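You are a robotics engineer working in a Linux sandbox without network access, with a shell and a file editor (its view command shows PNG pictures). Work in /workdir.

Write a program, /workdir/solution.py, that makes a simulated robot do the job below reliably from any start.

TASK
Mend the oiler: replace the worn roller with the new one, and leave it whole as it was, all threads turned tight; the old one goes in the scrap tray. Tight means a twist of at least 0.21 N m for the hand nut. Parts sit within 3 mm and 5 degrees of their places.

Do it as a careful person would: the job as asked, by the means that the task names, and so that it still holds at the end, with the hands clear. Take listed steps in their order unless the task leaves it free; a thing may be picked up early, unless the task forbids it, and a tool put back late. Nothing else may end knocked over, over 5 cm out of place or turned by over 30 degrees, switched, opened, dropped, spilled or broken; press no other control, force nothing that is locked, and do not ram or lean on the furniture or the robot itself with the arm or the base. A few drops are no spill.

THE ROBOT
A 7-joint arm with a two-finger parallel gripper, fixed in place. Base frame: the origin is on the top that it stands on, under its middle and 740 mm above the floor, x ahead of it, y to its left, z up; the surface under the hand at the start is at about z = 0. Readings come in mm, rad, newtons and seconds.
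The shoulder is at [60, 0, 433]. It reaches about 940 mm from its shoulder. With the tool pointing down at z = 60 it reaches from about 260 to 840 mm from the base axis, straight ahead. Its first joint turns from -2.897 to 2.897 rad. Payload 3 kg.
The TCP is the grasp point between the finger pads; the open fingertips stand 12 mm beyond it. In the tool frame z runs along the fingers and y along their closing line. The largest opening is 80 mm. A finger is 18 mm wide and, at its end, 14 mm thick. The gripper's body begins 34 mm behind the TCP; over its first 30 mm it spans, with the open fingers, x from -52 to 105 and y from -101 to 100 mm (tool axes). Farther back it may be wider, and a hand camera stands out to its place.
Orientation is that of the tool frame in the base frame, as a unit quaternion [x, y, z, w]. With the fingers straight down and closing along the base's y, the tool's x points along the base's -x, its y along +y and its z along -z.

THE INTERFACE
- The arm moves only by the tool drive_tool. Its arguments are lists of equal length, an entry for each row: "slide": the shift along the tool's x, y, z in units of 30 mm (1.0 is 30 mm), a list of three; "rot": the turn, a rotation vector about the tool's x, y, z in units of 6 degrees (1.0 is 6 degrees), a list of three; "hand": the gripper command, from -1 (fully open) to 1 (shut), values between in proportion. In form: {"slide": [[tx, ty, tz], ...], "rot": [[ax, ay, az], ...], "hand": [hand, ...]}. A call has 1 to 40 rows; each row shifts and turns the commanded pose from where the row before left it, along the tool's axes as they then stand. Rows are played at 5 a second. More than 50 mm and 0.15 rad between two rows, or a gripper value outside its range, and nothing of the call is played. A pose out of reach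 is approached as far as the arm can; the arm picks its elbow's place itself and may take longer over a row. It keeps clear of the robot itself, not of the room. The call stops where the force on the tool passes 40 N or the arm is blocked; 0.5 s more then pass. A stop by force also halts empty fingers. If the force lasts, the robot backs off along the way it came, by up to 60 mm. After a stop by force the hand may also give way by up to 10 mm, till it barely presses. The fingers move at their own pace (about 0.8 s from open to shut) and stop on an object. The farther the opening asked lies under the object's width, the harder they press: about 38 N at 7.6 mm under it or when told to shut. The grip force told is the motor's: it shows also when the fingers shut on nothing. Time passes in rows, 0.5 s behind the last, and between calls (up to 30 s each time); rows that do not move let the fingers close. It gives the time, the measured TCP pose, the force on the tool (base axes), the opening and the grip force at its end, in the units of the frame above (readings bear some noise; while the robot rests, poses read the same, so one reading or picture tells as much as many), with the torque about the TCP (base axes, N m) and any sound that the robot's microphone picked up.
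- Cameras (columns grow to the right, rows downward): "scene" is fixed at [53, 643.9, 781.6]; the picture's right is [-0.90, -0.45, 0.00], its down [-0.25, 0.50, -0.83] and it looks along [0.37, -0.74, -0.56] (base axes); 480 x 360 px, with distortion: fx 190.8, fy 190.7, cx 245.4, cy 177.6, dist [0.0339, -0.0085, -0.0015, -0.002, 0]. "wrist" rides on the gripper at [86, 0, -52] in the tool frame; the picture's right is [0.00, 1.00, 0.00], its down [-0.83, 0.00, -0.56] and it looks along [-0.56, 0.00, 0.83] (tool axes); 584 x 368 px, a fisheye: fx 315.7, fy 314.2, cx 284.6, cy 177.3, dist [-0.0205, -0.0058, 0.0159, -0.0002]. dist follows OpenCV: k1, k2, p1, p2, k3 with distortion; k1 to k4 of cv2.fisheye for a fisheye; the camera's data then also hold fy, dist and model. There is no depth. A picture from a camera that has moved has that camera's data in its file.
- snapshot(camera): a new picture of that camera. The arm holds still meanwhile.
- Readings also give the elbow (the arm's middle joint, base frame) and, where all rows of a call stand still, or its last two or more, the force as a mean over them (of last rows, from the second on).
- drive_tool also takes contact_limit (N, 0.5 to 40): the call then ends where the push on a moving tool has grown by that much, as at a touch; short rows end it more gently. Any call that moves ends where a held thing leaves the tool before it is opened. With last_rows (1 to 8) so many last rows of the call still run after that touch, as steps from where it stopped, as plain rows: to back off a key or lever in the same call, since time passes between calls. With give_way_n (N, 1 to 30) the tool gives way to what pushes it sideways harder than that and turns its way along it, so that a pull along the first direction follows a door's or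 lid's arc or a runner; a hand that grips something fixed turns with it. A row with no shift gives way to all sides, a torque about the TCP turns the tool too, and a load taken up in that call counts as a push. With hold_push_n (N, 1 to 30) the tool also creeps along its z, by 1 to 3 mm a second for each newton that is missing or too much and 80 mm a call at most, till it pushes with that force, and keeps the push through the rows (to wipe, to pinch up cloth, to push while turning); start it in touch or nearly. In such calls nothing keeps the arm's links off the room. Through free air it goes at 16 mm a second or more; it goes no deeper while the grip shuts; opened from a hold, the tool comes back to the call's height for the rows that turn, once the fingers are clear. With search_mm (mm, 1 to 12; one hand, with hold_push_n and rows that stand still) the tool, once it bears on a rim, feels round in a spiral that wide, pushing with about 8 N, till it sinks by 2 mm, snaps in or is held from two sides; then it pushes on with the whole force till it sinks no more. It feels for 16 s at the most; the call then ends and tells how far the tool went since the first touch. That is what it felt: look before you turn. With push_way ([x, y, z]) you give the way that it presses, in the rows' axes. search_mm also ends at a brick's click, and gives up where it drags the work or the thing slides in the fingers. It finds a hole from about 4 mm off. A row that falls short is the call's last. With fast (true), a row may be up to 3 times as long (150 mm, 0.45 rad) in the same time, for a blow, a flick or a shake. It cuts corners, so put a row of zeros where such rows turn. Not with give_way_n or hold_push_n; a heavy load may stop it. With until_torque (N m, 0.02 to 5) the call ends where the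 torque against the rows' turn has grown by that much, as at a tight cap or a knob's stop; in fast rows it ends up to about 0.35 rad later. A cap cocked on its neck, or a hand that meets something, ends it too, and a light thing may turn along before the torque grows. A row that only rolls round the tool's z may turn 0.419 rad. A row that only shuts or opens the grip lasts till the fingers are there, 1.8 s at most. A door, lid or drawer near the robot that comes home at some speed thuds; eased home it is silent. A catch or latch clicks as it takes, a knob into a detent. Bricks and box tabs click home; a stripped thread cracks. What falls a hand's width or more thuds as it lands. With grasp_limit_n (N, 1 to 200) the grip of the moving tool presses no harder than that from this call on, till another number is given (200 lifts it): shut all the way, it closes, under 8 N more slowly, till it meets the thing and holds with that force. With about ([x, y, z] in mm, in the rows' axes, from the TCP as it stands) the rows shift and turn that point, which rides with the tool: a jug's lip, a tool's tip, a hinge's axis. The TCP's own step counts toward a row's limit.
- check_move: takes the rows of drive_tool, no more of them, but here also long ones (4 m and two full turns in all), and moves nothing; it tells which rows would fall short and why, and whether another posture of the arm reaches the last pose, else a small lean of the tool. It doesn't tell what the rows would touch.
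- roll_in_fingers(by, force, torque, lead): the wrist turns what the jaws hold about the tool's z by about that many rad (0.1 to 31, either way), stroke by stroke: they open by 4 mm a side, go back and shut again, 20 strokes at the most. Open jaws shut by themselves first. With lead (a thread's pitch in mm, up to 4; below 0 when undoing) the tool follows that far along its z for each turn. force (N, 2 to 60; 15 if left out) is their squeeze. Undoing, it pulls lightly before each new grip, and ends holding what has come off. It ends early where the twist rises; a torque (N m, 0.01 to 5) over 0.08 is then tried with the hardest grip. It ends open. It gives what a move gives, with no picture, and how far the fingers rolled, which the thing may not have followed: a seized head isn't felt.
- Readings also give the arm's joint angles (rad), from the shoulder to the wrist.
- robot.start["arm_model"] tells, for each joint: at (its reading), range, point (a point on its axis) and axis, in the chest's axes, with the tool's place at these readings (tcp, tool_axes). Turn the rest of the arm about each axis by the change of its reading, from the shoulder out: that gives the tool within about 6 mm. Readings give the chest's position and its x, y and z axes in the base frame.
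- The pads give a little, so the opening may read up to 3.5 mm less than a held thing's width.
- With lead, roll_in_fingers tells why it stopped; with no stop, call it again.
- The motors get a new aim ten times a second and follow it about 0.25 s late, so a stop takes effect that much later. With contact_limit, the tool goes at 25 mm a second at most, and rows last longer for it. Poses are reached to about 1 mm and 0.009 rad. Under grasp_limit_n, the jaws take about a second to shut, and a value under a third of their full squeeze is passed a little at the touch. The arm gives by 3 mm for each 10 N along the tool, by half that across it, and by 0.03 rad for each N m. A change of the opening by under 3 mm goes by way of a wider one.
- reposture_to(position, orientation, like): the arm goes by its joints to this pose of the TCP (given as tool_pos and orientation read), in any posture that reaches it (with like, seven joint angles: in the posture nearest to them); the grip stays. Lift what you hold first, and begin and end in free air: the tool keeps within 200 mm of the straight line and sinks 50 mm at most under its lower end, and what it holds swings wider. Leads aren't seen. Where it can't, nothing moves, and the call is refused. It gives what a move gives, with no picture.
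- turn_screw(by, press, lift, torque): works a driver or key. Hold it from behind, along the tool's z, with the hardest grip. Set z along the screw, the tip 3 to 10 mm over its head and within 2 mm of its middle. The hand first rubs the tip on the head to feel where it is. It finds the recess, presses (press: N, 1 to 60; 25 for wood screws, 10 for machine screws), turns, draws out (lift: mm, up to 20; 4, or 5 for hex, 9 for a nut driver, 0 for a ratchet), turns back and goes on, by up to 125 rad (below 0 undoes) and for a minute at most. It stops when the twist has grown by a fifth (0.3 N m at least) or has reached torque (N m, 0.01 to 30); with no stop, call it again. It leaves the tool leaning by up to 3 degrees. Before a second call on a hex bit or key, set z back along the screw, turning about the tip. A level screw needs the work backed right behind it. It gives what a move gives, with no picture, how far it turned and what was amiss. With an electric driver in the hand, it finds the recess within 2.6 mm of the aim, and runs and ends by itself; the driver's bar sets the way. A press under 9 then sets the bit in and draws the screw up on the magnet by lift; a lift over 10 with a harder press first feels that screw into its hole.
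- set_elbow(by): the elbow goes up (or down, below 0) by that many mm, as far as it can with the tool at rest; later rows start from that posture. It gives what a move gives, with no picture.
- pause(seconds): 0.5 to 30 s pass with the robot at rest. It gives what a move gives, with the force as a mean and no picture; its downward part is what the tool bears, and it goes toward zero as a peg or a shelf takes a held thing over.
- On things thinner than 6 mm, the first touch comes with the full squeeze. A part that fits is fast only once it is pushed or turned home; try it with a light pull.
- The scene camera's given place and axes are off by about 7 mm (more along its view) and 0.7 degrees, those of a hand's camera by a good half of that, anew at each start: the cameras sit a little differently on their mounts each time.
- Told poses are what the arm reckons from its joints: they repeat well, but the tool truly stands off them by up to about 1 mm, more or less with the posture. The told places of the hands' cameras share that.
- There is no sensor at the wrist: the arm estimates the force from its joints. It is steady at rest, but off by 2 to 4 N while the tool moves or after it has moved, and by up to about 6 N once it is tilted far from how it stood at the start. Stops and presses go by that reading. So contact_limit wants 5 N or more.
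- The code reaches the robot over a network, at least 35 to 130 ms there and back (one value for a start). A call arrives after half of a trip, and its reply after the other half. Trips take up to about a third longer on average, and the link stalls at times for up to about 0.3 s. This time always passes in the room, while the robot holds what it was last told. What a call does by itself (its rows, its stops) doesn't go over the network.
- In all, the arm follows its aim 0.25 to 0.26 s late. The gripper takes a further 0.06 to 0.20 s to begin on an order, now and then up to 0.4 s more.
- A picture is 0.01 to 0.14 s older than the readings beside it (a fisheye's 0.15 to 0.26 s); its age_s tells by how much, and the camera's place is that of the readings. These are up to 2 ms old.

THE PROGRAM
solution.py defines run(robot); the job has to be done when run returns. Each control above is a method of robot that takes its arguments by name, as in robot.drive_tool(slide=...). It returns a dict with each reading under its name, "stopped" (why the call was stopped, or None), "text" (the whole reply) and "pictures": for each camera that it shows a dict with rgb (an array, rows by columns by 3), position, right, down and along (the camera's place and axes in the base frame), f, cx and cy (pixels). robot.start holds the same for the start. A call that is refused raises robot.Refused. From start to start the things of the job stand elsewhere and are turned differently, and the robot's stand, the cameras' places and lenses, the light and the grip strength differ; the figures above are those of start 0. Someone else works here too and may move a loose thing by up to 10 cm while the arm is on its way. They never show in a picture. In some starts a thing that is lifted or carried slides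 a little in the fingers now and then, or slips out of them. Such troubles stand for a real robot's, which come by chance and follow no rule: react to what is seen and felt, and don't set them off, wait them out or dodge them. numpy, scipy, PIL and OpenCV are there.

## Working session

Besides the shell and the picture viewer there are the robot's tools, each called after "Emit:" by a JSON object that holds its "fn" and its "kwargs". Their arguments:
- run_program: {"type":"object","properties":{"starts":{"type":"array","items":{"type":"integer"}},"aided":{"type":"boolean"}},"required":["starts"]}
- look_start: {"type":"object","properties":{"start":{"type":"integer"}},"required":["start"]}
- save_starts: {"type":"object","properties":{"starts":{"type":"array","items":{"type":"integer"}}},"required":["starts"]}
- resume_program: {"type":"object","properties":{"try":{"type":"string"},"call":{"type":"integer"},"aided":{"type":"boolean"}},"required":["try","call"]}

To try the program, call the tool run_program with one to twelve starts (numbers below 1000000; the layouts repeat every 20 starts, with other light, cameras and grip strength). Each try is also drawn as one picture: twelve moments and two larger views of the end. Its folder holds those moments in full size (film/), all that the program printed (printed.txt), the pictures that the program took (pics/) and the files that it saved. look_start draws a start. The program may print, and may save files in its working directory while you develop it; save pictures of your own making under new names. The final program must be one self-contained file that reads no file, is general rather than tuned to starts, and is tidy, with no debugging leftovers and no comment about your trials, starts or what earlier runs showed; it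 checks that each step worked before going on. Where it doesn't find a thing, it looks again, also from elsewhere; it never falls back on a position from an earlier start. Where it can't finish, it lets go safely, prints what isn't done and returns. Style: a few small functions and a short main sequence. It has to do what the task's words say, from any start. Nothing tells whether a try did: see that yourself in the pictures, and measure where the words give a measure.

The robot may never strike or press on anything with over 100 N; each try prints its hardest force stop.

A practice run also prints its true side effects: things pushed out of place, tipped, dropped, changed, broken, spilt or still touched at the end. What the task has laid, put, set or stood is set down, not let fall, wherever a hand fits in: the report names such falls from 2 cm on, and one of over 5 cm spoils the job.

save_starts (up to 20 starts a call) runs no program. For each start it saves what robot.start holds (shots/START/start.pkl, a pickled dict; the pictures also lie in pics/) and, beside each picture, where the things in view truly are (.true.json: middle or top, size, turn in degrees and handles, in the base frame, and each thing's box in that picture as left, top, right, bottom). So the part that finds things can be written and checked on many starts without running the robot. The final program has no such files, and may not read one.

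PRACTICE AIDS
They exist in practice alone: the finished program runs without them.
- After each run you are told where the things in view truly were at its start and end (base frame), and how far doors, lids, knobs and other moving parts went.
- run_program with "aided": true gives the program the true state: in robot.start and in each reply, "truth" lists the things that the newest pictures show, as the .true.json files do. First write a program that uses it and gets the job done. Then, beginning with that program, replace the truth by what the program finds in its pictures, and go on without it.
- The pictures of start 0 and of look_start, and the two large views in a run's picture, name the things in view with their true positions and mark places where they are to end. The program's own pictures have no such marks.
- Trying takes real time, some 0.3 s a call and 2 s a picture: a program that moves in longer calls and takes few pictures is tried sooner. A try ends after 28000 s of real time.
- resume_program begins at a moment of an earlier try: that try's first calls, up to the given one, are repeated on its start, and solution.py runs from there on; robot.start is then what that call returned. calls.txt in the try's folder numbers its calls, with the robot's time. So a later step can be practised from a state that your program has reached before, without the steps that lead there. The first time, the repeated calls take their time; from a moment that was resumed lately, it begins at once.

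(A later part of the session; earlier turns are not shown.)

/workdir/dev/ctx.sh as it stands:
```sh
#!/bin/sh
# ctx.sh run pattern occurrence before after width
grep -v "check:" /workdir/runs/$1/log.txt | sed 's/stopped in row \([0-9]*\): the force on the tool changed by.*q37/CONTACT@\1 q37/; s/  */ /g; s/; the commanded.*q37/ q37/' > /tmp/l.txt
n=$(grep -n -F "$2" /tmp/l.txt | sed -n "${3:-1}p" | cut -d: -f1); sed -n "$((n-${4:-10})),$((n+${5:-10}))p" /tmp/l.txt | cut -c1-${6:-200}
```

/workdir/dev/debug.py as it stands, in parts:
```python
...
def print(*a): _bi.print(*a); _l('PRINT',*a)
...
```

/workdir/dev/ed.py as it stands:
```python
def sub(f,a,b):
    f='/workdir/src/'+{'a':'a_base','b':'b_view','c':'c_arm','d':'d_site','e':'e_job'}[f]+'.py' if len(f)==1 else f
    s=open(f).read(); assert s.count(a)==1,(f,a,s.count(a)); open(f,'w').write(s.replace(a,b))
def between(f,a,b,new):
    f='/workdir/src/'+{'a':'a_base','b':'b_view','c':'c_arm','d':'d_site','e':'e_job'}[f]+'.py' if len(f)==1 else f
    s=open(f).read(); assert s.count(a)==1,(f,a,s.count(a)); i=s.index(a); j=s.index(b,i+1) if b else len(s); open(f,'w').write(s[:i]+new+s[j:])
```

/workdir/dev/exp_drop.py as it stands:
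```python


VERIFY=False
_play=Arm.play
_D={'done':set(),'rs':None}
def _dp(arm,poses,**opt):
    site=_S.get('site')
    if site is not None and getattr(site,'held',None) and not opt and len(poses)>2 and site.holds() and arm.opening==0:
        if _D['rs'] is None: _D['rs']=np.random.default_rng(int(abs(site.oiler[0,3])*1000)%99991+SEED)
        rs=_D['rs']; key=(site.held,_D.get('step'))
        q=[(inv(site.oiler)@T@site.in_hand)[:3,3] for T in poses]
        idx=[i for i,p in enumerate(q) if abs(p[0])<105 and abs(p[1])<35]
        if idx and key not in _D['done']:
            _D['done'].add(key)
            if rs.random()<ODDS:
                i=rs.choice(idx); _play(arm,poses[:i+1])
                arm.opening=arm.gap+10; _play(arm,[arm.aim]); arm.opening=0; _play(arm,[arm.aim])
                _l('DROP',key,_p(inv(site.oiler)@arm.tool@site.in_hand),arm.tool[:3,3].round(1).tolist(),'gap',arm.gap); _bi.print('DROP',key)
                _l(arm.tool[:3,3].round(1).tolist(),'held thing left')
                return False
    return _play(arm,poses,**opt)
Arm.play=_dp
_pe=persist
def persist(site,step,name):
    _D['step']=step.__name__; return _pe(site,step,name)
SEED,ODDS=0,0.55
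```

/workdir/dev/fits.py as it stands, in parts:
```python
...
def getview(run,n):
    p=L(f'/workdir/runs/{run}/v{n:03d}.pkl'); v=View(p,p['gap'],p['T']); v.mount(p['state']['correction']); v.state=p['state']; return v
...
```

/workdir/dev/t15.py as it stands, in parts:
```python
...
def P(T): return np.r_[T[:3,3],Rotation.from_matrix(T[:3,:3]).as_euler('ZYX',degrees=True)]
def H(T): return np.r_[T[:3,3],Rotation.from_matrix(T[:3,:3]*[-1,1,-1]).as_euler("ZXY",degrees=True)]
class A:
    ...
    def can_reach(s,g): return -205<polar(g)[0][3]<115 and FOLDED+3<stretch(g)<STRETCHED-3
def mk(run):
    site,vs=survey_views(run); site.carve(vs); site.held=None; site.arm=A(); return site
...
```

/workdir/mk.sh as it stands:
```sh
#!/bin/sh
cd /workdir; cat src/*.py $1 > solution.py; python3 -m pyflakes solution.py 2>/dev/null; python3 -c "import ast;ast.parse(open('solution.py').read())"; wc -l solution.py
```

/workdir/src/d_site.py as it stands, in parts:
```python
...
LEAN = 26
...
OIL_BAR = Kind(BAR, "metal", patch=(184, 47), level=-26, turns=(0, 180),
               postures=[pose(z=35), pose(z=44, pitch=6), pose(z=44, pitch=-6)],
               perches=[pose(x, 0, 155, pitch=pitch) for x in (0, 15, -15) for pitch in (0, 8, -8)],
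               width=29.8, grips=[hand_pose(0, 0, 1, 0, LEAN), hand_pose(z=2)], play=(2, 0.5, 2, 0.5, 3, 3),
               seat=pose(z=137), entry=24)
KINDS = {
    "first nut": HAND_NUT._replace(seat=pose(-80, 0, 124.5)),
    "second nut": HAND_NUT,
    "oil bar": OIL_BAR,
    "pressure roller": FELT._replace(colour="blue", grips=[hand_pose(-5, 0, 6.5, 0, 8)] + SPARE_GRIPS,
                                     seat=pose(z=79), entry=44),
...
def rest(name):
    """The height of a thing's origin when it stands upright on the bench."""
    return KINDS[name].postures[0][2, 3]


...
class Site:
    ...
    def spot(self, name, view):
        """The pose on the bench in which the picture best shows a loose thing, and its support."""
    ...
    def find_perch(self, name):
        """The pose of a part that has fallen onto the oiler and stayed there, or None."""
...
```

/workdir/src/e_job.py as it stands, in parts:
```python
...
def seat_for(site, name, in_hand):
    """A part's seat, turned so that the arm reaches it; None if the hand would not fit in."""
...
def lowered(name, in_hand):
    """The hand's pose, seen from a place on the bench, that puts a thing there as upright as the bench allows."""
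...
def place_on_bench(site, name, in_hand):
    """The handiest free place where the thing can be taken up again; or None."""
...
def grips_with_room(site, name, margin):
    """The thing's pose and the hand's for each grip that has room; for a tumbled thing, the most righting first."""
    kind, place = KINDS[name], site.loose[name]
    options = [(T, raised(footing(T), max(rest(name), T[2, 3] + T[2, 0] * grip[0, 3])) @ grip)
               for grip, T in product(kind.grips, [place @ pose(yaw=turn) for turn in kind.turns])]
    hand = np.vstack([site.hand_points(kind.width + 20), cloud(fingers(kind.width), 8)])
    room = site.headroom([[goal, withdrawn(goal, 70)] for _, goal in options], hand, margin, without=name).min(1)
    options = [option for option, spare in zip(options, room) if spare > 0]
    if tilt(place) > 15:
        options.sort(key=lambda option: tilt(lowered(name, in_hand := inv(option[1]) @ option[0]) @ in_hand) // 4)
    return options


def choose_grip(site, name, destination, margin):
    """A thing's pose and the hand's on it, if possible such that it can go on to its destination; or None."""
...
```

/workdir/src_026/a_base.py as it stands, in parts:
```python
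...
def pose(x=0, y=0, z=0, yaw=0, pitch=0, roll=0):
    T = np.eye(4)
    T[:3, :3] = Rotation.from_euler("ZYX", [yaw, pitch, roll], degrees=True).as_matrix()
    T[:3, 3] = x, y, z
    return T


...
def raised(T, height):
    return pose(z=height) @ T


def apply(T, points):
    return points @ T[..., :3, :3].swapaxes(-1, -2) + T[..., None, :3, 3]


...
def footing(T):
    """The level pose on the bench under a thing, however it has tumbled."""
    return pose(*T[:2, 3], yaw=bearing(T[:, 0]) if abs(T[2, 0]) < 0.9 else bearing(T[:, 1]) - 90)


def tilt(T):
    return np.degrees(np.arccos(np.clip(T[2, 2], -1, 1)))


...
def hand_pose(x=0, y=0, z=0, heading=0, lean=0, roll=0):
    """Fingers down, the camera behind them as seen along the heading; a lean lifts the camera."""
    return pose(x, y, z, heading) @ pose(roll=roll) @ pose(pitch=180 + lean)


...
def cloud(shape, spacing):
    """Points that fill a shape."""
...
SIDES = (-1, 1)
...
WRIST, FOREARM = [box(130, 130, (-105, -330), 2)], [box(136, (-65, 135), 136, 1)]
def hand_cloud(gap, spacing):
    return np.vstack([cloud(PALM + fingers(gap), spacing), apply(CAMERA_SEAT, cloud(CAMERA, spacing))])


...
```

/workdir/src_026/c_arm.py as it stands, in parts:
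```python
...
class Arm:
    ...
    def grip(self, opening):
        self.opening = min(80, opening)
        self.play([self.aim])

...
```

View /workdir/pics/a.png

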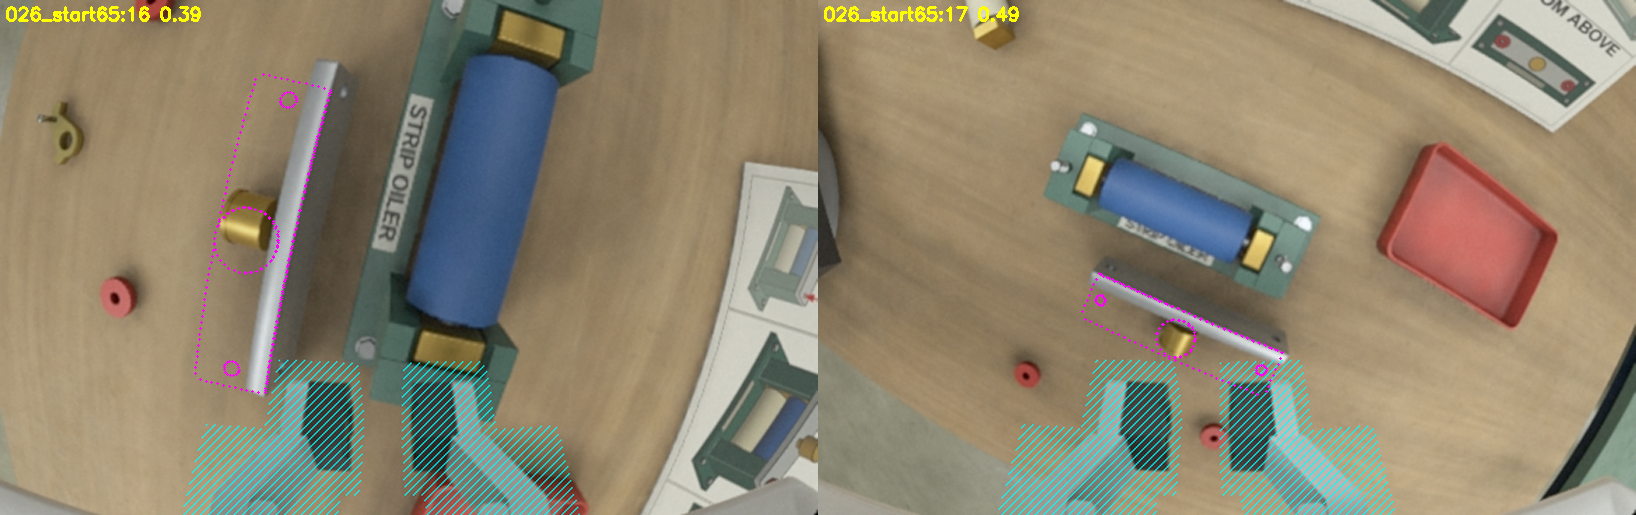

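```bash
cd /workdir/dev && cat > p2.py <<'EOF'
from ed import *
sub('d','''               postures=[pose(z=35), pose(z=44, pitch=6), pose(z=44, pitch=-6)],
''','''               postures=[pose(z=35), pose(z=44, pitch=6), pose(z=44, pitch=-6)]
               + [pose(0, y * side, 17.6, roll=100 * side) for y in (0, -14, -26) for side in SIDES],
''')
sub('d','''               width=29.8, grips=[hand_pose(0, 0, 1, 0, LEAN), hand_pose(z=2)], play=(2, 0.5, 2, 0.5, 3, 3),
               seat=pose(z=137), entry=24)''','''               grips=[hand_pose(0, 0, 1, 0, LEAN), hand_pose(z=2)] + [hand_pose(0, 0, 0, 90, a) for a in (0, -25, 30)],
               width=29.8, play=(2, 0.5, 2, 0.5, 3, 3), seat=pose(z=137), entry=24)''')
sub('e','''    kind, place = KINDS[name], site.loose[name]
    options = [(T, raised(footing(T), max(rest(name), T[2, 3] + T[2, 0] * grip[0, 3])) @ grip)''','''    kind, place, lowest = KINDS[name], site.loose[name], min(rest(name), 21)
    options = [(T, raised(footing(T), max(lowest, T[2, 3] + T[2, 0] * grip[0, 3])) @ grip)''')
EOF
python3 p2.py; cat > t33.py <<'EOF'
from t15 import *
run='026_start65'; site=mk(run); name='oil bar'
for n in (16,17,18,19):
    v=getview(run,n); site.loose=dict(v.state['loose']); site.seated=v.state['seated']; t=time.time()
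    T,q=site.spot(name,v); print(n,None if T is None else P(T),q,round(time.time()-t,1))
    if n==16: T0=T
site.loose[name]=T0
for T,g in grips_with_room(site,name,5):
    ih=inv(g)@T; low=lowered(name,ih); print(H(inv(footing(T))@g),site.can_reach(g),H(low),round(tilt(low@ih)))
c=choose_grip(site,name,place_on_bench,5); ih=inv(c[1])@c[0]; print(H(c[1])); site.loose.pop(name); pl=place_on_bench(site,name,ih); print(P(inv(site.oiler)@pl),H(pl@lowered(name,ih)))
# perch with the stored pairs
CASES=[('026_start74',(26,24),'worn roller'),('026_start76',(31,29),'new roller'),('026_start67',(32,30),'worn roller'),('026_start78',(24,22),'worn roller'),('026_start66',(32,30),'pressure roller'),('026_start81',(22,20),'pressure roller'),('026_start81',(22,20),'worn roller'),('026_start81',(22,20),'first nut'),('026_start81',(22,20),'oil bar'),('026_start78',(24,22),'new roller')]
for run,ns,name in CASES:
    vs=[getview(run,n) for n in ns]; site.oiler=vs[0].state['oiler']; site.seated=[s for s in vs[0].state['seated'] if s!=name]; it=iter(vs); site.look_across=lambda *a: next(it); t=time.time()
    T=site.find_perch(name); print(run,name,None if T is None else P(inv(site.oiler)@T),round(time.time()-t,1))
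    if T is not None:
        s2=mk(run); s2.seated=site.seated; s2.loose=dict(vs[0].state['loose']); s2.loose[name]=T
        c=choose_grip(s2,name,seat_for,5); print('     ',len(grips_with_room(s2,name,5)),None if c is None else (H(inv(s2.oiler)@c[1]),seat_for(s2,name,inv(c[1])@c[0]) is not None))
EOF
python3 t33.py
```

```text
16 [ 446.19 -325.41   15.97  -45.48    1.64   99.36] 0.9186686665619014 2.6
17 [ 445.6  -325.98   15.34  -45.08    0.11   98.49] 0.8966675173702955 3.2
18 [ 445.79 -325.51   16.94  -44.88   -0.65   98.45] 0.8925138201032365 2.9
19 [ 445.89 -325.56   17.1   -45.35    0.69   98.18] 0.8849109946610685 6.2
[  0.   0.  21.  90.   0. -25.] True [-0.14  4.99 -0.62 91.61  0.26 72.1 ] 2
[ 0.  0. 21. 90.  0.  0.] True [-0.13  4.81  1.45 91.61  0.2  73.26] 26
[-0.  0. 21. 90.  0. 30.] True [  0.13  -4.76   1.61  91.61  -0.16 -41.33] 28
[ 446.19 -325.41   21.     44.52    0.    -25.  ]
[ 280. -200.   35.   90.    0.    0.] [ 544.92 -551.81   34.06  136.82    0.29   72.1 ]
026_start74 worn roller [  0.07   0.38  61.68   0.46 -28.7   -0.53] 4.3
      19 (array([-20.68,   0.22,  57.58,   0.45,  -0.02,  11.99]), False)
026_start76 new roller [ 0.37  0.07 61.29  0.27 28.75  0.83] 4.3
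      20 (array([-33.63,  -0.09,  84.14,   0.24,   0.05,  26.  ]), False)
026_start67 worn roller [  5.87   8.2   99.78   6.98 -24.7   -0.33] 4.2
      124 (array([-27.88,   4.08,  92.07,   6.94,  -0.08,  26.02]), False)
026_start78 worn roller [  0.85  -0.98 107.47   1.13   6.14   6.66] 4.0
      131 (array([-35.89,  -3.07, 117.85,   1.13,  11.96,  26.04]), True)
026_start66 pressure roller [  2.05  -9.89 122.39   7.11   0.44   1.76] 4.7
      175 (array([ -2.91, -10.51, 128.93,   7.11,   0.01,   7.99]), True)
026_start81 pressure roller [ -5.28 -18.92 122.72  -0.03   0.07  -0.09] 4.7
      175 (array([-10.27, -18.92, 129.23,  -0.03,  -0.  ,   8.01]), True)
026_start81 worn roller None 4.5
026_start81 first nut None 4.3
026_start81 oil bar None 5.1
026_start78 new roller None 4.2
```

```bash
cd /workdir && ./mk.sh "dev/debug.py dev/exp_drop.py" && awk 'length>120' src/*.py
```

```text
1434 solution.py
```

Emit:
{"fn": "run_program", "kwargs": {"starts": [65,66,67,69,72,74,76,78,81,82,83,84], "aided": true}}

```text
start 65: the program ran to its end; ended at 760 s after 417 calls; force stops 0; side effects: none; picture: runs/028_start65/film.png
truly, at the start (base frame, mm): new roller middle [383.0, 73.0, 21.0], turned -90.0 degrees; pressure roller middle [491.0, -216.0, 79.0], turned -45.0 degrees; oil bar middle [491.0, -216.0, 126.0], turned -45.0 degrees; hand nut middle [435.0, -159.0, 122.0], turned -45.0 degrees; hand nut middle [548.0, -272.0, 122.0], turned -45.0 degrees; worn roller middle [491.0, -216.0, 37.0], turned -45.0 degrees; scrap tray top [750.0, -346.0, 4.0], turned -48.0 degrees; pawl middle [311.0, -424.0, 14.0], turned -44.0 degrees
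truly, at the end (base frame, mm): new roller middle [492.0, -216.0, 37.0], turned 135.0 degrees; pressure roller middle [495.0, -212.0, 110.0], turned -45.0 degrees; oil bar middle [475.0, -298.0, 30.0], turned -37.0 degrees; hand nut middle [314.0, -295.0, 8.0], turned -131.0 degrees; hand nut middle [420.0, -456.0, 8.0], turned -35.0 degrees; worn roller middle [749.0, -347.0, 25.0], turned 132.0 degrees; pawl middle [311.0, -424.0, 14.0], turned -44.0 degrees; scrap tray middle [750.0, -347.0, 18.0], turned -48.0 degrees; leaflet middle [806.0, -67.0, 133.0], turned -39.0 degrees
DROP ('first nut', 'lay_aside')
The first nut: the arm was stopped on its way.
DROP ('oil bar', 'lay_aside')
The oil bar: the arm was stopped on its way.
The oil bar: the oil bar was not found.
DROP ('new roller', 'fit')
The new roller: the arm was stopped on its way.
DROP ('pressure roller', 'fit')
The pressure roller: the arm was stopped on its way.
The pressure roller: there is no free place on the bench.
The pressure roller: there is no free place on the bench.
The pressure roller: there is no free place on the bench.
The pressure roller: there is no free place on the bench.
The pressure roller: there is no free place on the bench.
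The pressure roller: there is no free place on the bench.
The pressure roller: there is no free place on the bench.
Stopped: the pressure roller could not be dealt with. Not done: fit pressure roller, fit oil bar, screw_on second nut, screw_on first nut
END real 1143 cpu 118

start 66: the program ran to its end; ended at 461 s after 242 calls; force stops 0; side effects: none; picture: runs/028_start66/film.png
truly, at the start (base frame, mm): new roller middle [284.0, 287.0, 21.0], turned 50.0 degrees; pressure roller middle [500.0, 245.0, 79.0], turned 0.0 degrees; oil bar middle [500.0, 245.0, 126.0], turned 0.0 degrees; hand nut middle [420.0, 245.0, 122.0], turned 0.0 degrees; hand nut middle [580.0, 245.0, 122.0], turned 0.0 degrees; worn roller middle [500.0, 245.0, 37.0], turned 0.0 degrees; scrap tray top [775.0, 335.0, 4.0], turned -3.0 degrees; leaflet middle [526.0, 571.0, 133.0], turned 6.0 degrees
truly, at the end (base frame, mm): new roller middle [395.0, 308.0, 20.0], turned 16.0 degrees; pressure roller middle [661.0, 146.0, 21.0], turned 0.0 degrees; oil bar middle [482.0, 85.0, 24.0], turned 0.0 degrees; hand nut middle [408.0, 134.0, 8.0], turned 149.0 degrees; hand nut middle [622.0, 26.0, 8.0], turned 56.0 degrees; worn roller middle [766.0, 335.0, 25.0], turned 177.0 degrees; scrap tray top [775.0, 335.0, 4.0], turned -3.0 degrees; leaflet middle [526.0, 571.0, 133.0], turned 6.0 degrees; pawl middle [519.0, -30.0, 14.0], turned 1.0 degrees
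DROP ('first nut', 'lay_aside')
The first nut: the arm was stopped on its way.
DROP ('new roller', 'fit')
The new roller: the arm was stopped on its way.
The new roller: there is no free place on the bench.
The new roller: there is no free place on the bench.
The new roller: there is no free place on the bench.
The new roller: there is no free place on the bench.
The new roller: there is no free place on the bench.
The new roller: there is no free place on the bench.
The new roller: there is no free place on the bench.
Stopped: the new roller could not be dealt with. Not done: fit new roller, fit pressure roller, fit oil bar, screw_on second nut, screw_on first nut
END real 862 cpu 58

start 67: the program ran to its end; ended at 485 s after 298 calls; force stops 1, the hardest at 40 N; side effects: none; picture: runs/028_start67/film.png
truly, at the start (base frame, mm): new roller middle [378.0, 247.0, 21.0], turned 102.0 degrees; pressure roller middle [550.0, 145.0, 79.0], turned 0.0 degrees; oil bar middle [550.0, 145.0, 126.0], turned 0.0 degrees; hand nut middle [470.0, 145.0, 122.0], turned 0.0 degrees; hand nut middle [630.0, 145.0, 122.0], turned 0.0 degrees; worn roller middle [550.0, 145.0, 37.0], turned 0.0 degrees; scrap tray top [825.0, 235.0, 4.0], turned -3.0 degrees; leaflet middle [489.0, 454.0, 133.0], turned 0.0 degrees
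truly, at the end (base frame, mm): new roller middle [378.0, 247.0, 21.0], turned 102.0 degrees; pressure roller middle [552.0, 150.0, 115.0], turned -5.0 degrees; oil bar middle [410.0, 45.0, 24.0], turned -180.0 degrees; hand nut middle [410.0, -75.0, 8.0], turned 38.0 degrees; hand nut middle [611.0, -55.0, 8.0], turned -97.0 degrees; worn roller middle [550.0, 145.0, 37.0], turned 0.0 degrees; scrap tray top [825.0, 235.0, 4.0], turned -3.0 degrees; leaflet middle [489.0, 454.0, 133.0], turned 0.0 degrees; pawl middle [569.0, -130.0, 14.0], turned 1.0 degrees; scrap tray middle [825.0, 235.0, 18.0], turned -3.0 degrees
DROP ('pressure roller', 'lay_aside')
The pressure roller: the arm was stopped on its way.
The worn roller: the arm was stopped on its way.
The worn roller: the hand met something on its way down.
The worn roller: the hand met something on its way down.
The worn roller: the hand met something on its way down.
The worn roller: the hand met something on its way down.
The worn roller: the hand met something on its way down.
The worn roller: the hand met something on its way down.
The worn roller: the hand met something on its way down.
Stopped: the worn roller could not be dealt with. Not done: scrap worn roller, fit new roller, fit pressure roller, fit oil bar, screw_on second nut, screw_on first nut
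END real 811 cpu 43

start 69: the program ran to its end; ended at 900 s after 478 calls; force stops 0; side effects: none; picture: runs/028_start69/film.png
truly, at the start (base frame, mm): new roller middle [228.0, 683.0, 21.0], turned -17.0 degrees; pressure roller middle [245.0, 400.0, 79.0], turned -90.0 degrees; oil bar middle [245.0, 400.0, 126.0], turned -90.0 degrees; hand nut middle [245.0, 480.0, 122.0], turned -90.0 degrees; hand nut middle [245.0, 320.0, 122.0], turned -90.0 degrees; worn roller middle [245.0, 400.0, 37.0], turned -90.0 degrees; scrap tray top [335.0, 125.0, 4.0], turned -93.0 degrees; leaflet middle [520.0, 377.0, 133.0], turned -88.0 degrees; scrap tray middle [335.0, 125.0, 18.0], turned -93.0 degrees; pawl middle [-30.0, 380.0, 14.0], turned -89.0 degrees
truly, at the end (base frame, mm): new roller middle [244.0, 400.0, 37.0], turned 90.0 degrees; pressure roller middle [92.0, 493.0, 32.0], turned -73.0 degrees; oil bar middle [82.0, 418.0, 24.0], turned -88.0 degrees; hand nut middle [83.0, 594.0, 8.0], turned -31.0 degrees; hand nut middle [84.0, 351.0, 20.0], turned 92.0 degrees; worn roller middle [335.0, 125.0, 25.0], turned -93.0 degrees; scrap tray top [335.0, 125.0, 4.0], turned -93.0 degrees; pawl middle [-30.0, 380.0, 14.0], turned -89.0 degrees
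DROP ('first nut', 'lay_aside')
The first nut: the arm was stopped on its way.
The second nut: the arm was stopped on its way.
DROP ('pressure roller', 'lay_aside')
The pressure roller: the arm was stopped on its way.
The new roller: the new roller is not where it was.
DROP ('new roller', 'fit')
The new roller: the arm was stopped on its way.
The new roller: it did not come free.
The pressure roller: the pressure roller is not where it was.
The pressure roller: the pressure roller is not where it was.
The pressure roller: the pressure roller is not where it was.
The pressure roller: the pressure roller is not where it was.
The pressure roller: the pressure roller is not where it was.
The pressure roller: the pressure roller is not where it was.
The pressure roller: the pressure roller is not where it was.
The pressure roller: the pressure roller is not where it was.
Stopped: the pressure roller could not be dealt with. Not done: fit pressure roller, fit oil bar, screw_on second nut, screw_on first nut
END real 1263 cpu 152

start 72: the program ran to its end; ended at 778 s after 531 calls; force stops 0; side effects: none; picture: runs/028_start72/film.png
truly, at the start (base frame, mm): new roller middle [400.0, 272.0, 21.0], turned -147.0 degrees; pressure roller middle [534.0, 244.0, 79.0], turned 45.0 degrees; oil bar middle [534.0, 244.0, 126.0], turned 45.0 degrees; hand nut middle [477.0, 187.0, 122.0], turned 45.0 degrees; hand nut middle [590.0, 301.0, 122.0], turned 45.0 degrees; worn roller middle [534.0, 244.0, 37.0], turned 45.0 degrees; scrap tray top [665.0, 502.0, 4.0], turned 42.0 degrees; leaflet middle [331.0, 525.0, 133.0], turned 37.0 degrees
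truly, at the end (base frame, mm): new roller middle [400.0, 272.0, 21.0], turned -147.0 degrees; pressure roller middle [551.0, 194.0, 68.0], turned 1.0 degrees; oil bar middle [604.0, 88.0, 24.0], turned 45.0 degrees; hand nut middle [421.0, -11.0, 8.0], turned 166.0 degrees; hand nut middle [506.0, -10.0, 8.0], turned -40.0 degrees; worn roller middle [534.0, 244.0, 37.0], turned 45.0 degrees; scrap tray top [665.0, 502.0, 4.0], turned 42.0 degrees; pawl middle [742.0, 63.0, 14.0], turned 46.0 degrees
DROP ('pressure roller', 'lay_aside')
The pressure roller: the arm was stopped on its way.
The pressure roller: the pressure roller was not found.
The pressure roller: the pressure roller was not found.
The pressure roller: the pressure roller was not found.
The pressure roller: the pressure roller was not found.
The pressure roller: the pressure roller was not found.
The pressure roller: the pressure roller was not found.
The pressure roller: the pressure roller was not found.
Stopped: the pressure roller could not be dealt with. Not done: lay_aside pressure roller, scrap worn roller, fit new roller, fit pressure roller, fit oil bar, screw_on second nut, screw_on first nut
END real 1113 cpu 74

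start 74: the program ran to its end; ended at 930 s after 603 calls; force stops 0; side effects: oil felt worn was dropped, not set down; picture: runs/028_start74/film.png
truly, at the start (base frame, mm): new roller middle [326.0, 321.0, 21.0], turned -145.0 degrees; pressure roller middle [450.0, 195.0, 79.0], turned 0.0 degrees; oil bar middle [450.0, 195.0, 126.0], turned 0.0 degrees; hand nut middle [370.0, 195.0, 122.0], turned 0.0 degrees; hand nut middle [530.0, 195.0, 122.0], turned 0.0 degrees; worn roller middle [450.0, 195.0, 37.0], turned 0.0 degrees; scrap tray top [725.0, 285.0, 4.0], turned -3.0 degrees; pawl middle [470.0, -80.0, 14.0], turned 1.0 degrees
truly, at the end (base frame, mm): new roller middle [326.0, 321.0, 21.0], turned -145.0 degrees; pressure roller middle [431.0, 55.0, 21.0], turned 90.0 degrees; oil bar middle [591.0, 95.0, 24.0], turned 0.0 degrees; hand nut middle [359.0, 270.0, 8.0], turned -4.0 degrees; hand nut middle [780.0, 100.0, 8.0], turned -72.0 degrees; worn roller middle [466.0, 258.0, 26.0], turned 35.0 degrees; scrap tray top [725.0, 285.0, 4.0], turned -3.0 degrees; leaflet middle [515.0, 522.0, 133.0], turned -1.0 degrees; scrap tray middle [725.0, 285.0, 18.0], turned -3.0 degrees; pawl middle [470.0, -80.0, 14.0], turned 1.0 degrees
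DROP ('first nut', 'lay_aside')
The first nut: the arm was stopped on its way.
DROP ('second nut', 'lay_aside')
The second nut: the arm was stopped on its way.
DROP ('worn roller', 'scrap')
The worn roller: the arm was stopped on its way.
The worn roller: the hand cannot get at it.
The worn roller: the hand cannot get at it.
The worn roller: the hand cannot get at it.
The worn roller: the hand cannot get at it.
The worn roller: the hand cannot get at it.
The worn roller: the hand cannot get at it.
The worn roller: the hand cannot get at it.
Stopped: the worn roller could not be dealt with. Not done: scrap worn roller, fit new roller, fit pressure roller, fit oil bar, screw_on second nut, screw_on first nut
END real 1348 cpu 142

start 76: the program ran to its end; ended at 1148 s after 600 calls; force stops 0; side effects: none; picture: runs/028_start76/film.png
truly, at the start (base frame, mm): new roller middle [347.0, 272.0, 21.0], turned -171.0 degrees; pressure roller middle [322.0, 456.0, 79.0], turned 45.0 degrees; oil bar middle [322.0, 456.0, 126.0], turned 45.0 degrees; hand nut middle [265.0, 400.0, 122.0], turned 45.0 degrees; hand nut middle [378.0, 513.0, 122.0], turned 45.0 degrees; worn roller middle [322.0, 456.0, 37.0], turned 45.0 degrees; scrap tray top [452.0, 714.0, 4.0], turned 42.0 degrees; pawl middle [530.0, 276.0, 14.0], turned 46.0 degrees
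truly, at the end (base frame, mm): new roller middle [321.0, 456.0, 37.0], turned -135.0 degrees; pressure roller middle [321.0, 456.0, 79.0], turned -135.0 degrees; oil bar middle [322.0, 456.0, 126.0], turned 45.0 degrees; hand nut middle [265.0, 400.0, 121.0], turned -21.0 degrees; hand nut middle [378.0, 513.0, 121.0], turned -106.0 degrees; worn roller middle [447.0, 698.0, 25.0], turned 42.0 degrees; scrap tray top [453.0, 715.0, 4.0], turned 42.0 degrees; leaflet middle [195.0, 728.0, 133.0], turned 47.0 degrees; scrap tray middle [453.0, 715.0, 18.0], turned 42.0 degrees
DROP ('second nut', 'lay_aside')
The second nut: the arm was stopped on its way.
DROP ('oil bar', 'lay_aside')
The oil bar: the arm was stopped on its way.
DROP ('pressure roller', 'lay_aside')
The pressure roller: the arm was stopped on its way.
The pressure roller: the pressure roller is not where it was.
DROP ('oil bar', 'fit')
The oil bar: the arm was stopped on its way.
The second nut: the fingers did not close on it alone.
The oiler is mended.
END real 1475 cpu 118

start 78: the program ran to its end; ended at 955 s after 642 calls; force stops 0; side effects: oil felt worn was dropped, not set down; picture: runs/028_start78/film.png
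truly, at the start (base frame, mm): new roller middle [284.0, -135.0, 21.0], turned -111.0 degrees; pressure roller middle [491.0, -216.0, 79.0], turned -45.0 degrees; oil bar middle [491.0, -216.0, 126.0], turned -45.0 degrees; hand nut middle [435.0, -159.0, 122.0], turned -45.0 degrees; hand nut middle [548.0, -272.0, 122.0], turned -45.0 degrees; worn roller middle [491.0, -216.0, 37.0], turned -45.0 degrees; scrap tray top [750.0, -346.0, 4.0], turned -48.0 degrees; pawl middle [311.0, -424.0, 14.0], turned -44.0 degrees; scrap tray middle [750.0, -346.0, 18.0], turned -48.0 degrees
truly, at the end (base frame, mm): new roller middle [284.0, -135.0, 21.0], turned -111.0 degrees; pressure roller middle [534.0, -400.0, 21.0], turned -45.0 degrees; oil bar middle [365.0, -314.0, 24.0], turned -45.0 degrees; hand nut middle [647.0, -559.0, 14.0], turned 149.0 degrees; hand nut middle [420.0, -456.0, 8.0], turned -21.0 degrees; worn roller middle [548.0, -180.0, 26.0], turned -9.0 degrees; scrap tray top [750.0, -346.0, 4.0], turned -48.0 degrees; leaflet middle [622.0, 70.0, 133.0], turned -27.0 degrees; scrap tray middle [750.0, -346.0, 18.0], turned -48.0 degrees; pawl middle [311.0, -424.0, 14.0], turned -44.0 degrees
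DROP ('first nut', 'lay_aside')
The first nut: the arm was stopped on its way.
DROP ('oil bar', 'lay_aside')
The oil bar: the arm was stopped on its way.
DROP ('worn roller', 'scrap')
The worn roller: the arm was stopped on its way.
The worn roller: the hand cannot get at it.
The worn roller: the hand cannot get at it.
The worn roller: the hand cannot get at it.
The worn roller: the hand cannot get at it.
The worn roller: the hand cannot get at it.
The worn roller: the hand cannot get at it.
The worn roller: the hand cannot get at it.
Stopped: the worn roller could not be dealt with. Not done: scrap worn roller, fit new roller, fit pressure roller, fit oil bar, screw_on second nut, screw_on first nut
END real 1394 cpu 159

start 81: the program ran to its end; ended at 1236 s after 714 calls; force stops 1, the hardest at 40 N; side effects: none; picture: runs/028_start81/film.png
truly, at the start (base frame, mm): new roller middle [327.0, 144.0, 21.0], turned -44.0 degrees; pressure roller middle [550.0, 145.0, 79.0], turned 0.0 degrees; oil bar middle [550.0, 145.0, 126.0], turned 0.0 degrees; hand nut middle [470.0, 145.0, 122.0], turned 0.0 degrees; hand nut middle [630.0, 145.0, 122.0], turned 0.0 degrees; worn roller middle [550.0, 145.0, 37.0], turned 0.0 degrees; scrap tray top [825.0, 235.0, 4.0], turned -3.0 degrees; leaflet middle [650.0, 510.0, 133.0], turned 13.0 degrees
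truly, at the end (base frame, mm): new roller middle [550.0, 144.0, 37.0], turned 180.0 degrees; pressure roller middle [550.0, 145.0, 79.0], turned 0.0 degrees; oil bar middle [550.0, 145.0, 126.0], turned 0.0 degrees; hand nut middle [470.0, 145.0, 121.0], turned 3.0 degrees; hand nut middle [630.0, 145.0, 121.0], turned 47.0 degrees; worn roller middle [815.0, 235.0, 25.0], turned 177.0 degrees; scrap tray top [825.0, 235.0, 4.0], turned -3.0 degrees; pawl middle [569.0, -130.0, 14.0], turned 1.0 degrees; scrap tray middle [825.0, 235.0, 18.0], turned -3.0 degrees
DROP ('first nut', 'lay_aside')
The first nut: the arm was stopped on its way.
DROP ('second nut', 'lay_aside')
The second nut: the arm was stopped on its way.
DROP ('oil bar', 'lay_aside')
The oil bar: the arm was stopped on its way.
DROP ('worn roller', 'scrap')
The worn roller: the arm was stopped on its way.
The worn roller: there is no free place on the bench.
DROP ('new roller', 'fit')
The new roller: the arm was stopped on its way.
DROP ('oil bar', 'fit')
The oil bar: the arm was stopped on its way.
DROP ('second nut', 'screw_on')
The second nut: the arm was stopped on its way.
DROP ('first nut', 'screw_on')
The first nut: the arm was stopped on its way.
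The oiler is mended.
END real 1592 cpu 131

start 82: the program ran to its end; ended at 533 s after 282 calls; force stops 0; side effects: oil nut1 on the floor; picture: runs/028_start82/film.png
truly, at the start (base frame, mm): new roller middle [649.0, 154.0, 21.0], turned 57.0 degrees; pressure roller middle [527.0, 251.0, 79.0], turned -135.0 degrees; oil bar middle [527.0, 251.0, 126.0], turned -135.0 degrees; hand nut middle [583.0, 307.0, 122.0], turned -135.0 degrees; hand nut middle [470.0, 194.0, 122.0], turned -135.0 degrees; worn roller middle [527.0, 251.0, 37.0], turned -135.0 degrees; scrap tray top [396.0, -7.0, 4.0], turned -138.0 degrees; pawl middle [319.0, 432.0, 14.0], turned -134.0 degrees
truly, at the end (base frame, mm): new roller middle [553.0, 171.0, 26.0], turned 122.0 degrees; pressure roller middle [441.0, 318.0, 26.0], turned -174.0 degrees; oil bar middle [412.0, 364.0, 24.0], turned -136.0 degrees; worn roller middle [396.0, -7.0, 25.0], turned -138.0 degrees; scrap tray top [396.0, -7.0, 4.0], turned -138.0 degrees; scrap tray middle [396.0, -7.0, 18.0], turned -138.0 degrees; leaflet middle [813.0, 46.0, 133.0], turned -146.0 degrees; pawl middle [319.0, 432.0, 14.0], turned -134.0 degrees
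DROP ('first nut', 'lay_aside')
The first nut: the arm was stopped on its way.
DROP ('second nut', 'lay_aside')
The second nut: the arm was stopped on its way.
DROP ('pressure roller', 'lay_aside')
The pressure roller: the arm was stopped on its way.
DROP ('new roller', 'fit')
The new roller: the arm was stopped on its way.
The new roller: there is no free place on the bench.
The new roller: there is no free place on the bench.
The new roller: there is no free place on the bench.
The new roller: there is no free place on the bench.
The new roller: there is no free place on the bench.
The new roller: there is no free place on the bench.
The new roller: there is no free place on the bench.
Stopped: the new roller could not be dealt with. Not done: fit new roller, fit pressure roller, fit oil bar, screw_on second nut, screw_on first nut
END real 898 cpu 82

start 83: the program ran to its end; ended at 893 s after 513 calls; force stops 2, the hardest at 40 N; side effects: none; picture: runs/028_start83/film.png
truly, at the start (base frame, mm): new roller middle [77.0, -232.0, 21.0], turned -56.0 degrees; pressure roller middle [95.0, -550.0, 79.0], turned -90.0 degrees; oil bar middle [95.0, -550.0, 126.0], turned -90.0 degrees; hand nut middle [95.0, -470.0, 122.0], turned -90.0 degrees; hand nut middle [95.0, -630.0, 122.0], turned -90.0 degrees; worn roller middle [95.0, -550.0, 37.0], turned -90.0 degrees; scrap tray top [185.0, -825.0, 4.0], turned -93.0 degrees; pawl middle [-180.0, -570.0, 14.0], turned -89.0 degrees
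truly, at the end (base frame, mm): new roller middle [37.0, -518.0, 27.0], turned -54.0 degrees; pressure roller middle [-51.0, -534.0, 20.0], turned -74.0 degrees; oil bar middle [-96.0, -552.0, 24.0], turned -81.0 degrees; hand nut middle [-124.0, -410.0, 8.0], turned -103.0 degrees; hand nut middle [-104.0, -633.0, 20.0], turned 132.0 degrees; worn roller middle [196.0, -810.0, 25.0], turned -93.0 degrees; scrap tray top [185.0, -825.0, 4.0], turned -93.0 degrees; pawl middle [-180.0, -570.0, 14.0], turned -89.0 degrees; scrap tray middle [185.0, -825.0, 18.0], turned -93.0 degrees; leaflet middle [430.0, -573.0, 133.0], turned -95.0 degrees
DROP ('second nut', 'lay_aside')
The second nut: the arm was stopped on its way.
DROP ('pressure roller', 'lay_aside')
The pressure roller: the arm was stopped on its way.
DROP ('worn roller', 'scrap')
The worn roller: the arm was stopped on its way.
The new roller: it did not come free.
The new roller: it slipped out of the fingers.
DROP ('new roller', 'fit')
The new roller: the arm was stopped on its way.
The new roller: the hand cannot get at it.
The new roller: the hand cannot get at it.
The new roller: the hand cannot get at it.
The new roller: the hand cannot get at it.
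The new roller: the hand cannot get at it.
Stopped: the new roller could not be dealt with. Not done: fit new roller, fit pressure roller, fit oil bar, screw_on second nut, screw_on first nut
END real 1313 cpu 147

start 84: the program ran to its end; ended at 933 s after 515 calls; force stops 0; side effects: none; picture: runs/028_start84/film.png
truly, at the start (base frame, mm): new roller middle [432.0, 82.0, 21.0], turned -116.0 degrees; pressure roller middle [500.0, 245.0, 79.0], turned 0.0 degrees; oil bar middle [500.0, 245.0, 126.0], turned 0.0 degrees; hand nut middle [420.0, 245.0, 122.0], turned 0.0 degrees; hand nut middle [580.0, 245.0, 122.0], turned 0.0 degrees; worn roller middle [500.0, 245.0, 37.0], turned 0.0 degrees; scrap tray top [775.0, 335.0, 4.0], turned -3.0 degrees; leaflet middle [569.0, 628.0, 133.0], turned 4.0 degrees
truly, at the end (base frame, mm): new roller middle [501.0, 245.0, 37.0], turned 180.0 degrees; pressure roller middle [500.0, 245.0, 79.0], turned -180.0 degrees; oil bar middle [501.0, 245.0, 126.0], turned 0.0 degrees; hand nut middle [420.0, 245.0, 121.0], turned 98.0 degrees; hand nut middle [580.0, 245.0, 121.0], turned 34.0 degrees; worn roller middle [765.0, 335.0, 25.0], turned 177.0 degrees; scrap tray top [775.0, 335.0, 4.0], turned -3.0 degrees; pawl middle [519.0, -30.0, 14.0], turned 1.0 degrees; scrap tray middle [775.0, 335.0, 18.0], turned -3.0 degrees
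DROP ('first nut', 'lay_aside')
The first nut: the arm was stopped on its way.
DROP ('oil bar', 'lay_aside')
The oil bar: the arm was stopped on its way.
DROP ('new roller', 'fit')
The new roller: the arm was stopped on its way.
DROP ('pressure roller', 'fit')
The pressure roller: the arm was stopped on its way.
The pressure roller: it stuck on the way down.
DROP ('first nut', 'screw_on')
The first nut: the arm was stopped on its way.
The oiler is mended.
END real 1294 cpu 65
```

```bash
cd /workdir && for r in 65 66 82 81; do echo == $r; dev/ctx.sh 028_start$r "no free place" 1 14 1 210 | grep -v drive; done
```

```text
== 65
 locate ROLLER [ 494.94 -212.59 106.78 -45.79 -2.79 -27.47] moved [ 0.63 5.12 -7.32 -27.45 -2.5 -1.53] q 0.76
 locate ROLLER [ 494.75 -212.69 107.79 -43.95 5.12 10.5 ] moved [ 2.69 4.93 -5.74 10.27 -14.73 2.31] q 0.62
 locate ROLLER [ 495.15 -213.82 113.11 -46.38 -11.06 -2.35] moved [ 1.21 4.4 -1.5 -2.7 8.99 -1.24] q 0.6
== take ['pressure roller'] real 1080
 PIC 69
 locate ROLLER [ 494.45 -212.28 158.96 -44.86 -0.37 -45.24] moved [ 0.14 0.11 -0.44 -8.85 -0.32 -0.05] q 0.71
 INHAND pressure roller [ -0.04 -0.07 -0.35 -45.18 -0.39 0.16] oil [ 0.08 4.97 159.86 0.05 -0.35 -45.21] truth [([495.0, -212.0, 160.0], -45.0, 49)]
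== park [] real 1093
!! MISHAP in park : there is no free place on the bench
PRINT The pressure roller: there is no free place on the bench.
== 66
 POSTURE new roller [397.03 309.26 18.55 16.15 -0.09 67.71] 0.88 truth [([396.0, 308.0, 20.0], 16.0, 112)]
== take ['new roller'] real 780
 PIC 27
 locate ROLLER [ 396.81 308.62 18.11 -164.2 -0.77 -67.27] moved [ 0.39 0.62 0.35 0.44 -0.01 -0.93] q 0.85
 PIC 28
 locate ROLLER [ 397.51 308.9 65.45 -164.27 0.1 -69.1 ] moved [-2.21 -2.03 0.94 -1.61 -0.09 -0.04] q 0.77
 INHAND new roller [-77.34 -0.23 11.15 -68.88 12.29 8.53] oil [-103.19 64.8 65.7 -164.51 0.09 -69.1 ] truth [([395.0, 308.0, 65.0], 16.0, 112)]
== park [] real 793
!! MISHAP in park : there is no free place on the bench
PRINT The new roller: there is no free place on the bench.
== 82
 POSTURE new roller [554.72 171.79 20.31 118.37 -1.58 83.54] 0.54 truth [([550.0, 169.0, 26.0], 123.0, 80)]
== take ['new roller'] real 825
 PIC 39
 locate ROLLER [549.58 170.68 23.62 122.37 -8.02 78.61] moved [ 3.23 3.42 -1.26 -2.41 -1.68 4.62] q 0.8
 PIC 40
 locate ROLLER [551.65 171.78 65.68 121.41 -4.86 77.37] moved [ 0.2 -0.19 3.14 -3.27 -1.12 1.19] q 0.69
 INHAND new roller [-37.24 -2.4 0.13 54.74 19.98 -9.6 ] oil [-39.5 -73.77 66.08 75.97 -4.9 77.39] truth [([552.0, 170.0, 71.0], 122.0, 78)]
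== park [] real 839
!! MISHAP in park : there is no free place on the bench
PRINT The new roller: there is no free place on the bench.
== 81
 POSTURE worn roller [536.03 260.62 20.12 37.43 0.32 74.21] 0.85 truth [([535.0, 261.0, 20.0], 37.0, 69)]
== take ['worn roller'] real 823
 PIC 32
 locate ROLLER [ 534.55 260.05 18.74 -142.28 -0.37 -67.98] moved [ 1.52 1.22 -0.81 6.23 -0.3 0.05] q 0.82
 PIC 33
 locate ROLLER [ 535.82 260.82 65.69 -143.25 0.74 -68.66] moved [-1.99 -0.41 0.15 5.34 1.59 0.5 ] q 0.78
 INHAND worn roller [ -6.8 0.34 -22.32 -54.93 34.34 17.46] oil [ -14.26 116.33 65.85 -143.39 0.73 -68.67] truth [([534.0, 261.0, 65.0], 38.0, 68)]
== park [] real 839
!! MISHAP in park : there is no free place on the bench
PRINT The worn roller: there is no free place on the bench.
```

```bash
cd /workdir && n=$(grep -n "no free place" runs/028_start66/log.txt | head -1 | cut -d: -f1); sed -n "$((n-12)),$((n+12))p" runs/028_start66/log.txt | cut -c1-200; cat dev/t28.py; cat dev/t20.py
```

```text
 399.4 #225 drive n24 [357.4, 297.2, 97.2] F [0.2, 0.5, -0.9] Tz 0.18 gap 15.2 0.0   q37 -0.497 -1.756 [ 1.2  0.6 -0.5  2.6 -0.9 -0.2 -1.8] 
 400.8 #226 drive n1 [357.6, 297.0, 97.0] F [-0.1, 0.2, -0.9] Tz 0.14 gap 59.2 0.1   q37 -0.497 -1.756  
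       PIC 27
       locate ROLLER [ 396.81  308.62   18.11 -164.2    -0.77  -67.27] moved [ 0.39  0.62  0.35  0.44 -0.01 -0.93] q 0.85
 402.4 #228 drive n2 [357.0, 297.6, 91.8] F [0.9, 0.7, -0.2] Tz 0.03 gap 59.2 0.0   q37 -0.506 -1.747  
 406.1 #229 drive n16 10 [357.5, 297.1, 26.8] F [-0.4, 0.9, -0.8] Tz 0.08 gap 59.2 0.1   q37 -0.496 -1.806 [ 1.2  0.8 -0.5  2.5 -0.7 -0.4 -1.8] 
 407.6 #230 drive n1 [357.6, 297.1, 26.8] F [0.5, 0.1, 1.7] Tz -0.03 gap 39.6 46.8   q37 -0.497 -1.805  
 410.8 #231 drive n13 20 [356.0, 297.0, 71.4] F [0.3, -0.2, -5.7] Tz -0.11 gap 39.6 46.9   q37 -0.51 -1.812 [ 1.2  0.7 -0.5  2.6 -0.8 -0.3 -1.8] 
       PIC 28
       locate ROLLER [ 397.51  308.9    65.45 -164.27    0.1   -69.1 ] moved [-2.21 -2.03  0.94 -1.61 -0.09 -0.04] q 0.77
       INHAND new roller [-77.34  -0.23  11.15 -68.88  12.29   8.53] oil [-103.19   64.8    65.7  -164.51    0.09  -69.1 ] truth [([395.0, 308.0, 65.0], 16.0, 112)]
== park [] real 793
!! MISHAP in park : there is no free place on the bench
PRINT The new roller: there is no free place on the bench.
== recover ['new roller'] real 797
 419.1 #233 drive n24 25 [356.8, 297.5, 174.8] F [0.3, -0.2, -4.5] Tz -0.21 gap 39.6 47.0   q37 -0.239 -1.981 [ 0.9  0.2 -0.2  2.7 -0.7  0.1 -2. ] 
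== park [] real 801
!! MISHAP in park : there is no free place on the bench
PRINT The new roller: there is no free place on the bench.
== recover ['new roller'] real 806
 423.2 #234 drive n5 25 [356.6, 297.4, 184.8] F [0.0, 0.9, -5.5] Tz -0.23 gap 39.6 47.1   q37 -0.202 -2.026  
== park [] real 808
!! MISHAP in park : there is no free place on the bench
PRINT The new roller: there is no free place on the bench.
== recover ['new roller'] real 812
from t15 import *
from multiprocessing import Pool
def one(run):
    site=mk(run); row=[]; t=time.time(); site.gauged=True
    if len(site.loose)<2: return run+' incomplete'
    def uv(T): return P(inv(site.oiler)@T)[[0,1,3]].round().astype(int).tolist()
    def fetch_(name,dest):
        out=[]
        for i in range(4):
            c=next(filter(None,(choose_grip(site,name,dest,m) for m in (5,-5,-15))),None)
            if c is None: return out+['NOGRIP']
            ih=inv(c[1])@c[0]; site.loose.pop(name,None); site.seated=[n for n in site.seated if n!=name]; site.arm.aim=c[1]
            if dest(site,name,ih) is not None: return out
            pl=place_on_bench(site,name,ih)
            if pl is None: return out+['NOPARK']
            site.loose[name]=pl; out.append(uv(pl))
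        return out+['LOOP']
    for name in ('first nut','second nut','oil bar','pressure roller'):
        site.arm.aim=site.seat(name); site.seated.remove(name); pl=place_on_bench(site,name,inv(KINDS[name].grips[0]))
        if pl is None: return run+' NOPARK '+name
        site.loose[name]=pl; row.append(uv(pl))
    w=fetch_('worn roller',place_in_tray); back=[]
    for name in ('new roller','pressure roller','oil bar','second nut','first nut'):
        back.append(fetch_(name,seat_for)); site.loose.pop(name,None); site.seated.append(name)
    return f'{run} {row} worn {w} back {back} {time.time()-t:.0f}s'
if __name__=='__main__':
    cv2.setNumThreads(0)
    runs=sorted((r.split('/')[-1] for r in sum((glob.glob('/workdir/runs/'+a+'_*') for a in sys.argv[1:]),[])),key=lambda r:int(r[9:])%20)
    with Pool(2) as p:
        for s in p.imap(one,runs): print(s)
from t15 import *
ims=[]
for arg in sys.argv[1:]:
    run,n,name,*extra=arg.split(':'); n=int(n); site=mk(run); v=getview(run,n); st=v.state
    site.loose=dict(st['loose']); site.seated=st['seated']
    if extra:
        a,b=map(int,extra[0].split('-')); vs=[getview(run,k) for k in range(a,b+1)]; site.loose=dict(vs[0].state['loose']); site.carve(vs); site.loose=dict(st['loose'])
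    site.arm.aim=v.tool; ih=st['in_hand']
    kind, grip, hand = KINDS[name], lowered(name, ih), np.vstack([hand_cloud(KINDS[name].width + 20, 25),cloud(WRIST,45)])
    print(H(grip),tilt(grip@ih),tilt(grip)); print({n:P(inv(site.oiler)@T)[:2] for n,T in site.loose.items()})
    points = np.vstack([cloud(kind.shape, 12) + [0, 0, 2], apply(grip, hand), apply(kind.grips[0], hand)])
    steps = range(-400, 401, 20)
    grid = np.array(list(product(steps, steps, [rest(name)], [0], [0], (0, 90, -90, 180))))
    places = site.oiler @ nudge(grid)
    cost = drawbacks(site, name, places, grip, tilt(grip @ ih) > 5 or tilt(grip) < 148) + abs(grid[:, 5]) / 2
    for m in (20,10):
        free = (site.headroom(places, points, m) > 0) & (norm(places[:, :2, 3], axis=1) > 350)
        im=show(site,run,site.heights(m)); org=site.oiler[:2,3]-CELL*CELLS/2
        def px(p): return int((p[0]-org[0])/CELL*2),int(CELLS*2-(p[1]-org[1])/CELL*2)
        ok=[]
        for T,c,g in zip(places[free],cost[free],grid[free]):
            good=site.can_reach(T@grip) and site.can_reach(T@kind.grips[0]); ok.append(good)
            o=(T@pose(4))[:2,3]; cv2.circle(im,px(o),1,(0,255,0) if good else (255,255,255),-1)
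        order=np.argsort(cost[free]); ok=np.array(ok)
        print(m,free.sum(),ok.sum(),[(int(k),grid[free][order[k]][[0,1,5]].tolist(),int(cost[free][order[k]])) for k in np.where(ok[order])[0][:4]])
        cv2.circle(im,px((0,0)),140,(255,0,255),1); ims.append(im)
cv2.imwrite('/workdir/pics/a.png',cv2.resize(stack(ims,2),None,fx=1.4,fy=1.4))
```

```bash
cd /workdir/dev && cat > t34.py <<'EOF'
from t15 import *
for run,n,name in (('028_start66',28,'new roller'),('028_start65',69,'pressure roller'),('028_start82',40,'new roller'),('028_start81',33,'worn roller')):
    F=L(f'/workdir/runs/{run}/fits.pkl'); v=getview(run,n); T=[f for f in F if f[0]==n][-1][3]; ih=inv(v.tool)@T
    kind,grip=KINDS[name],lowered(name,ih)
    hand = np.vstack([hand_cloud(kind.width + 20, 25), cloud(WRIST, 45)])
    print(run,H(inv(ih)),H(grip),tilt(grip@ih),apply(grip,hand)[:,2].min()+21)
EOF
python3 t34.py; diff ../src_024/e_job.py ../src_026/e_job.py
```

```text
028_start66 [43.17 -5.56  2.33 -0.08 69.25 12.01] [42.5  -3.01  5.18 -0.08 32.18  5.58] 37.251999452217994 -10.05176361938257
028_start65 [-4.92 -4.81  4.91 -0.42 45.17  8.59] [-5.18 -3.69  5.79 -0.42 33.31  6.33] 11.99065013696025 -10.155177286553062
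028_start82 [  0.73   7.2    2.09  -1.3  -55.25   3.62] [  0.52   5.82   4.72  -1.3  -32.37   2.12] 22.907471831451733 -10.12879716505843
028_start81 [-39.06  -6.09   2.84   1.7   56.67 -12.41] [-38.49  -4.33   5.11   1.7   32.05  -7.02] 24.894012313156683 -10.249289904862856
```

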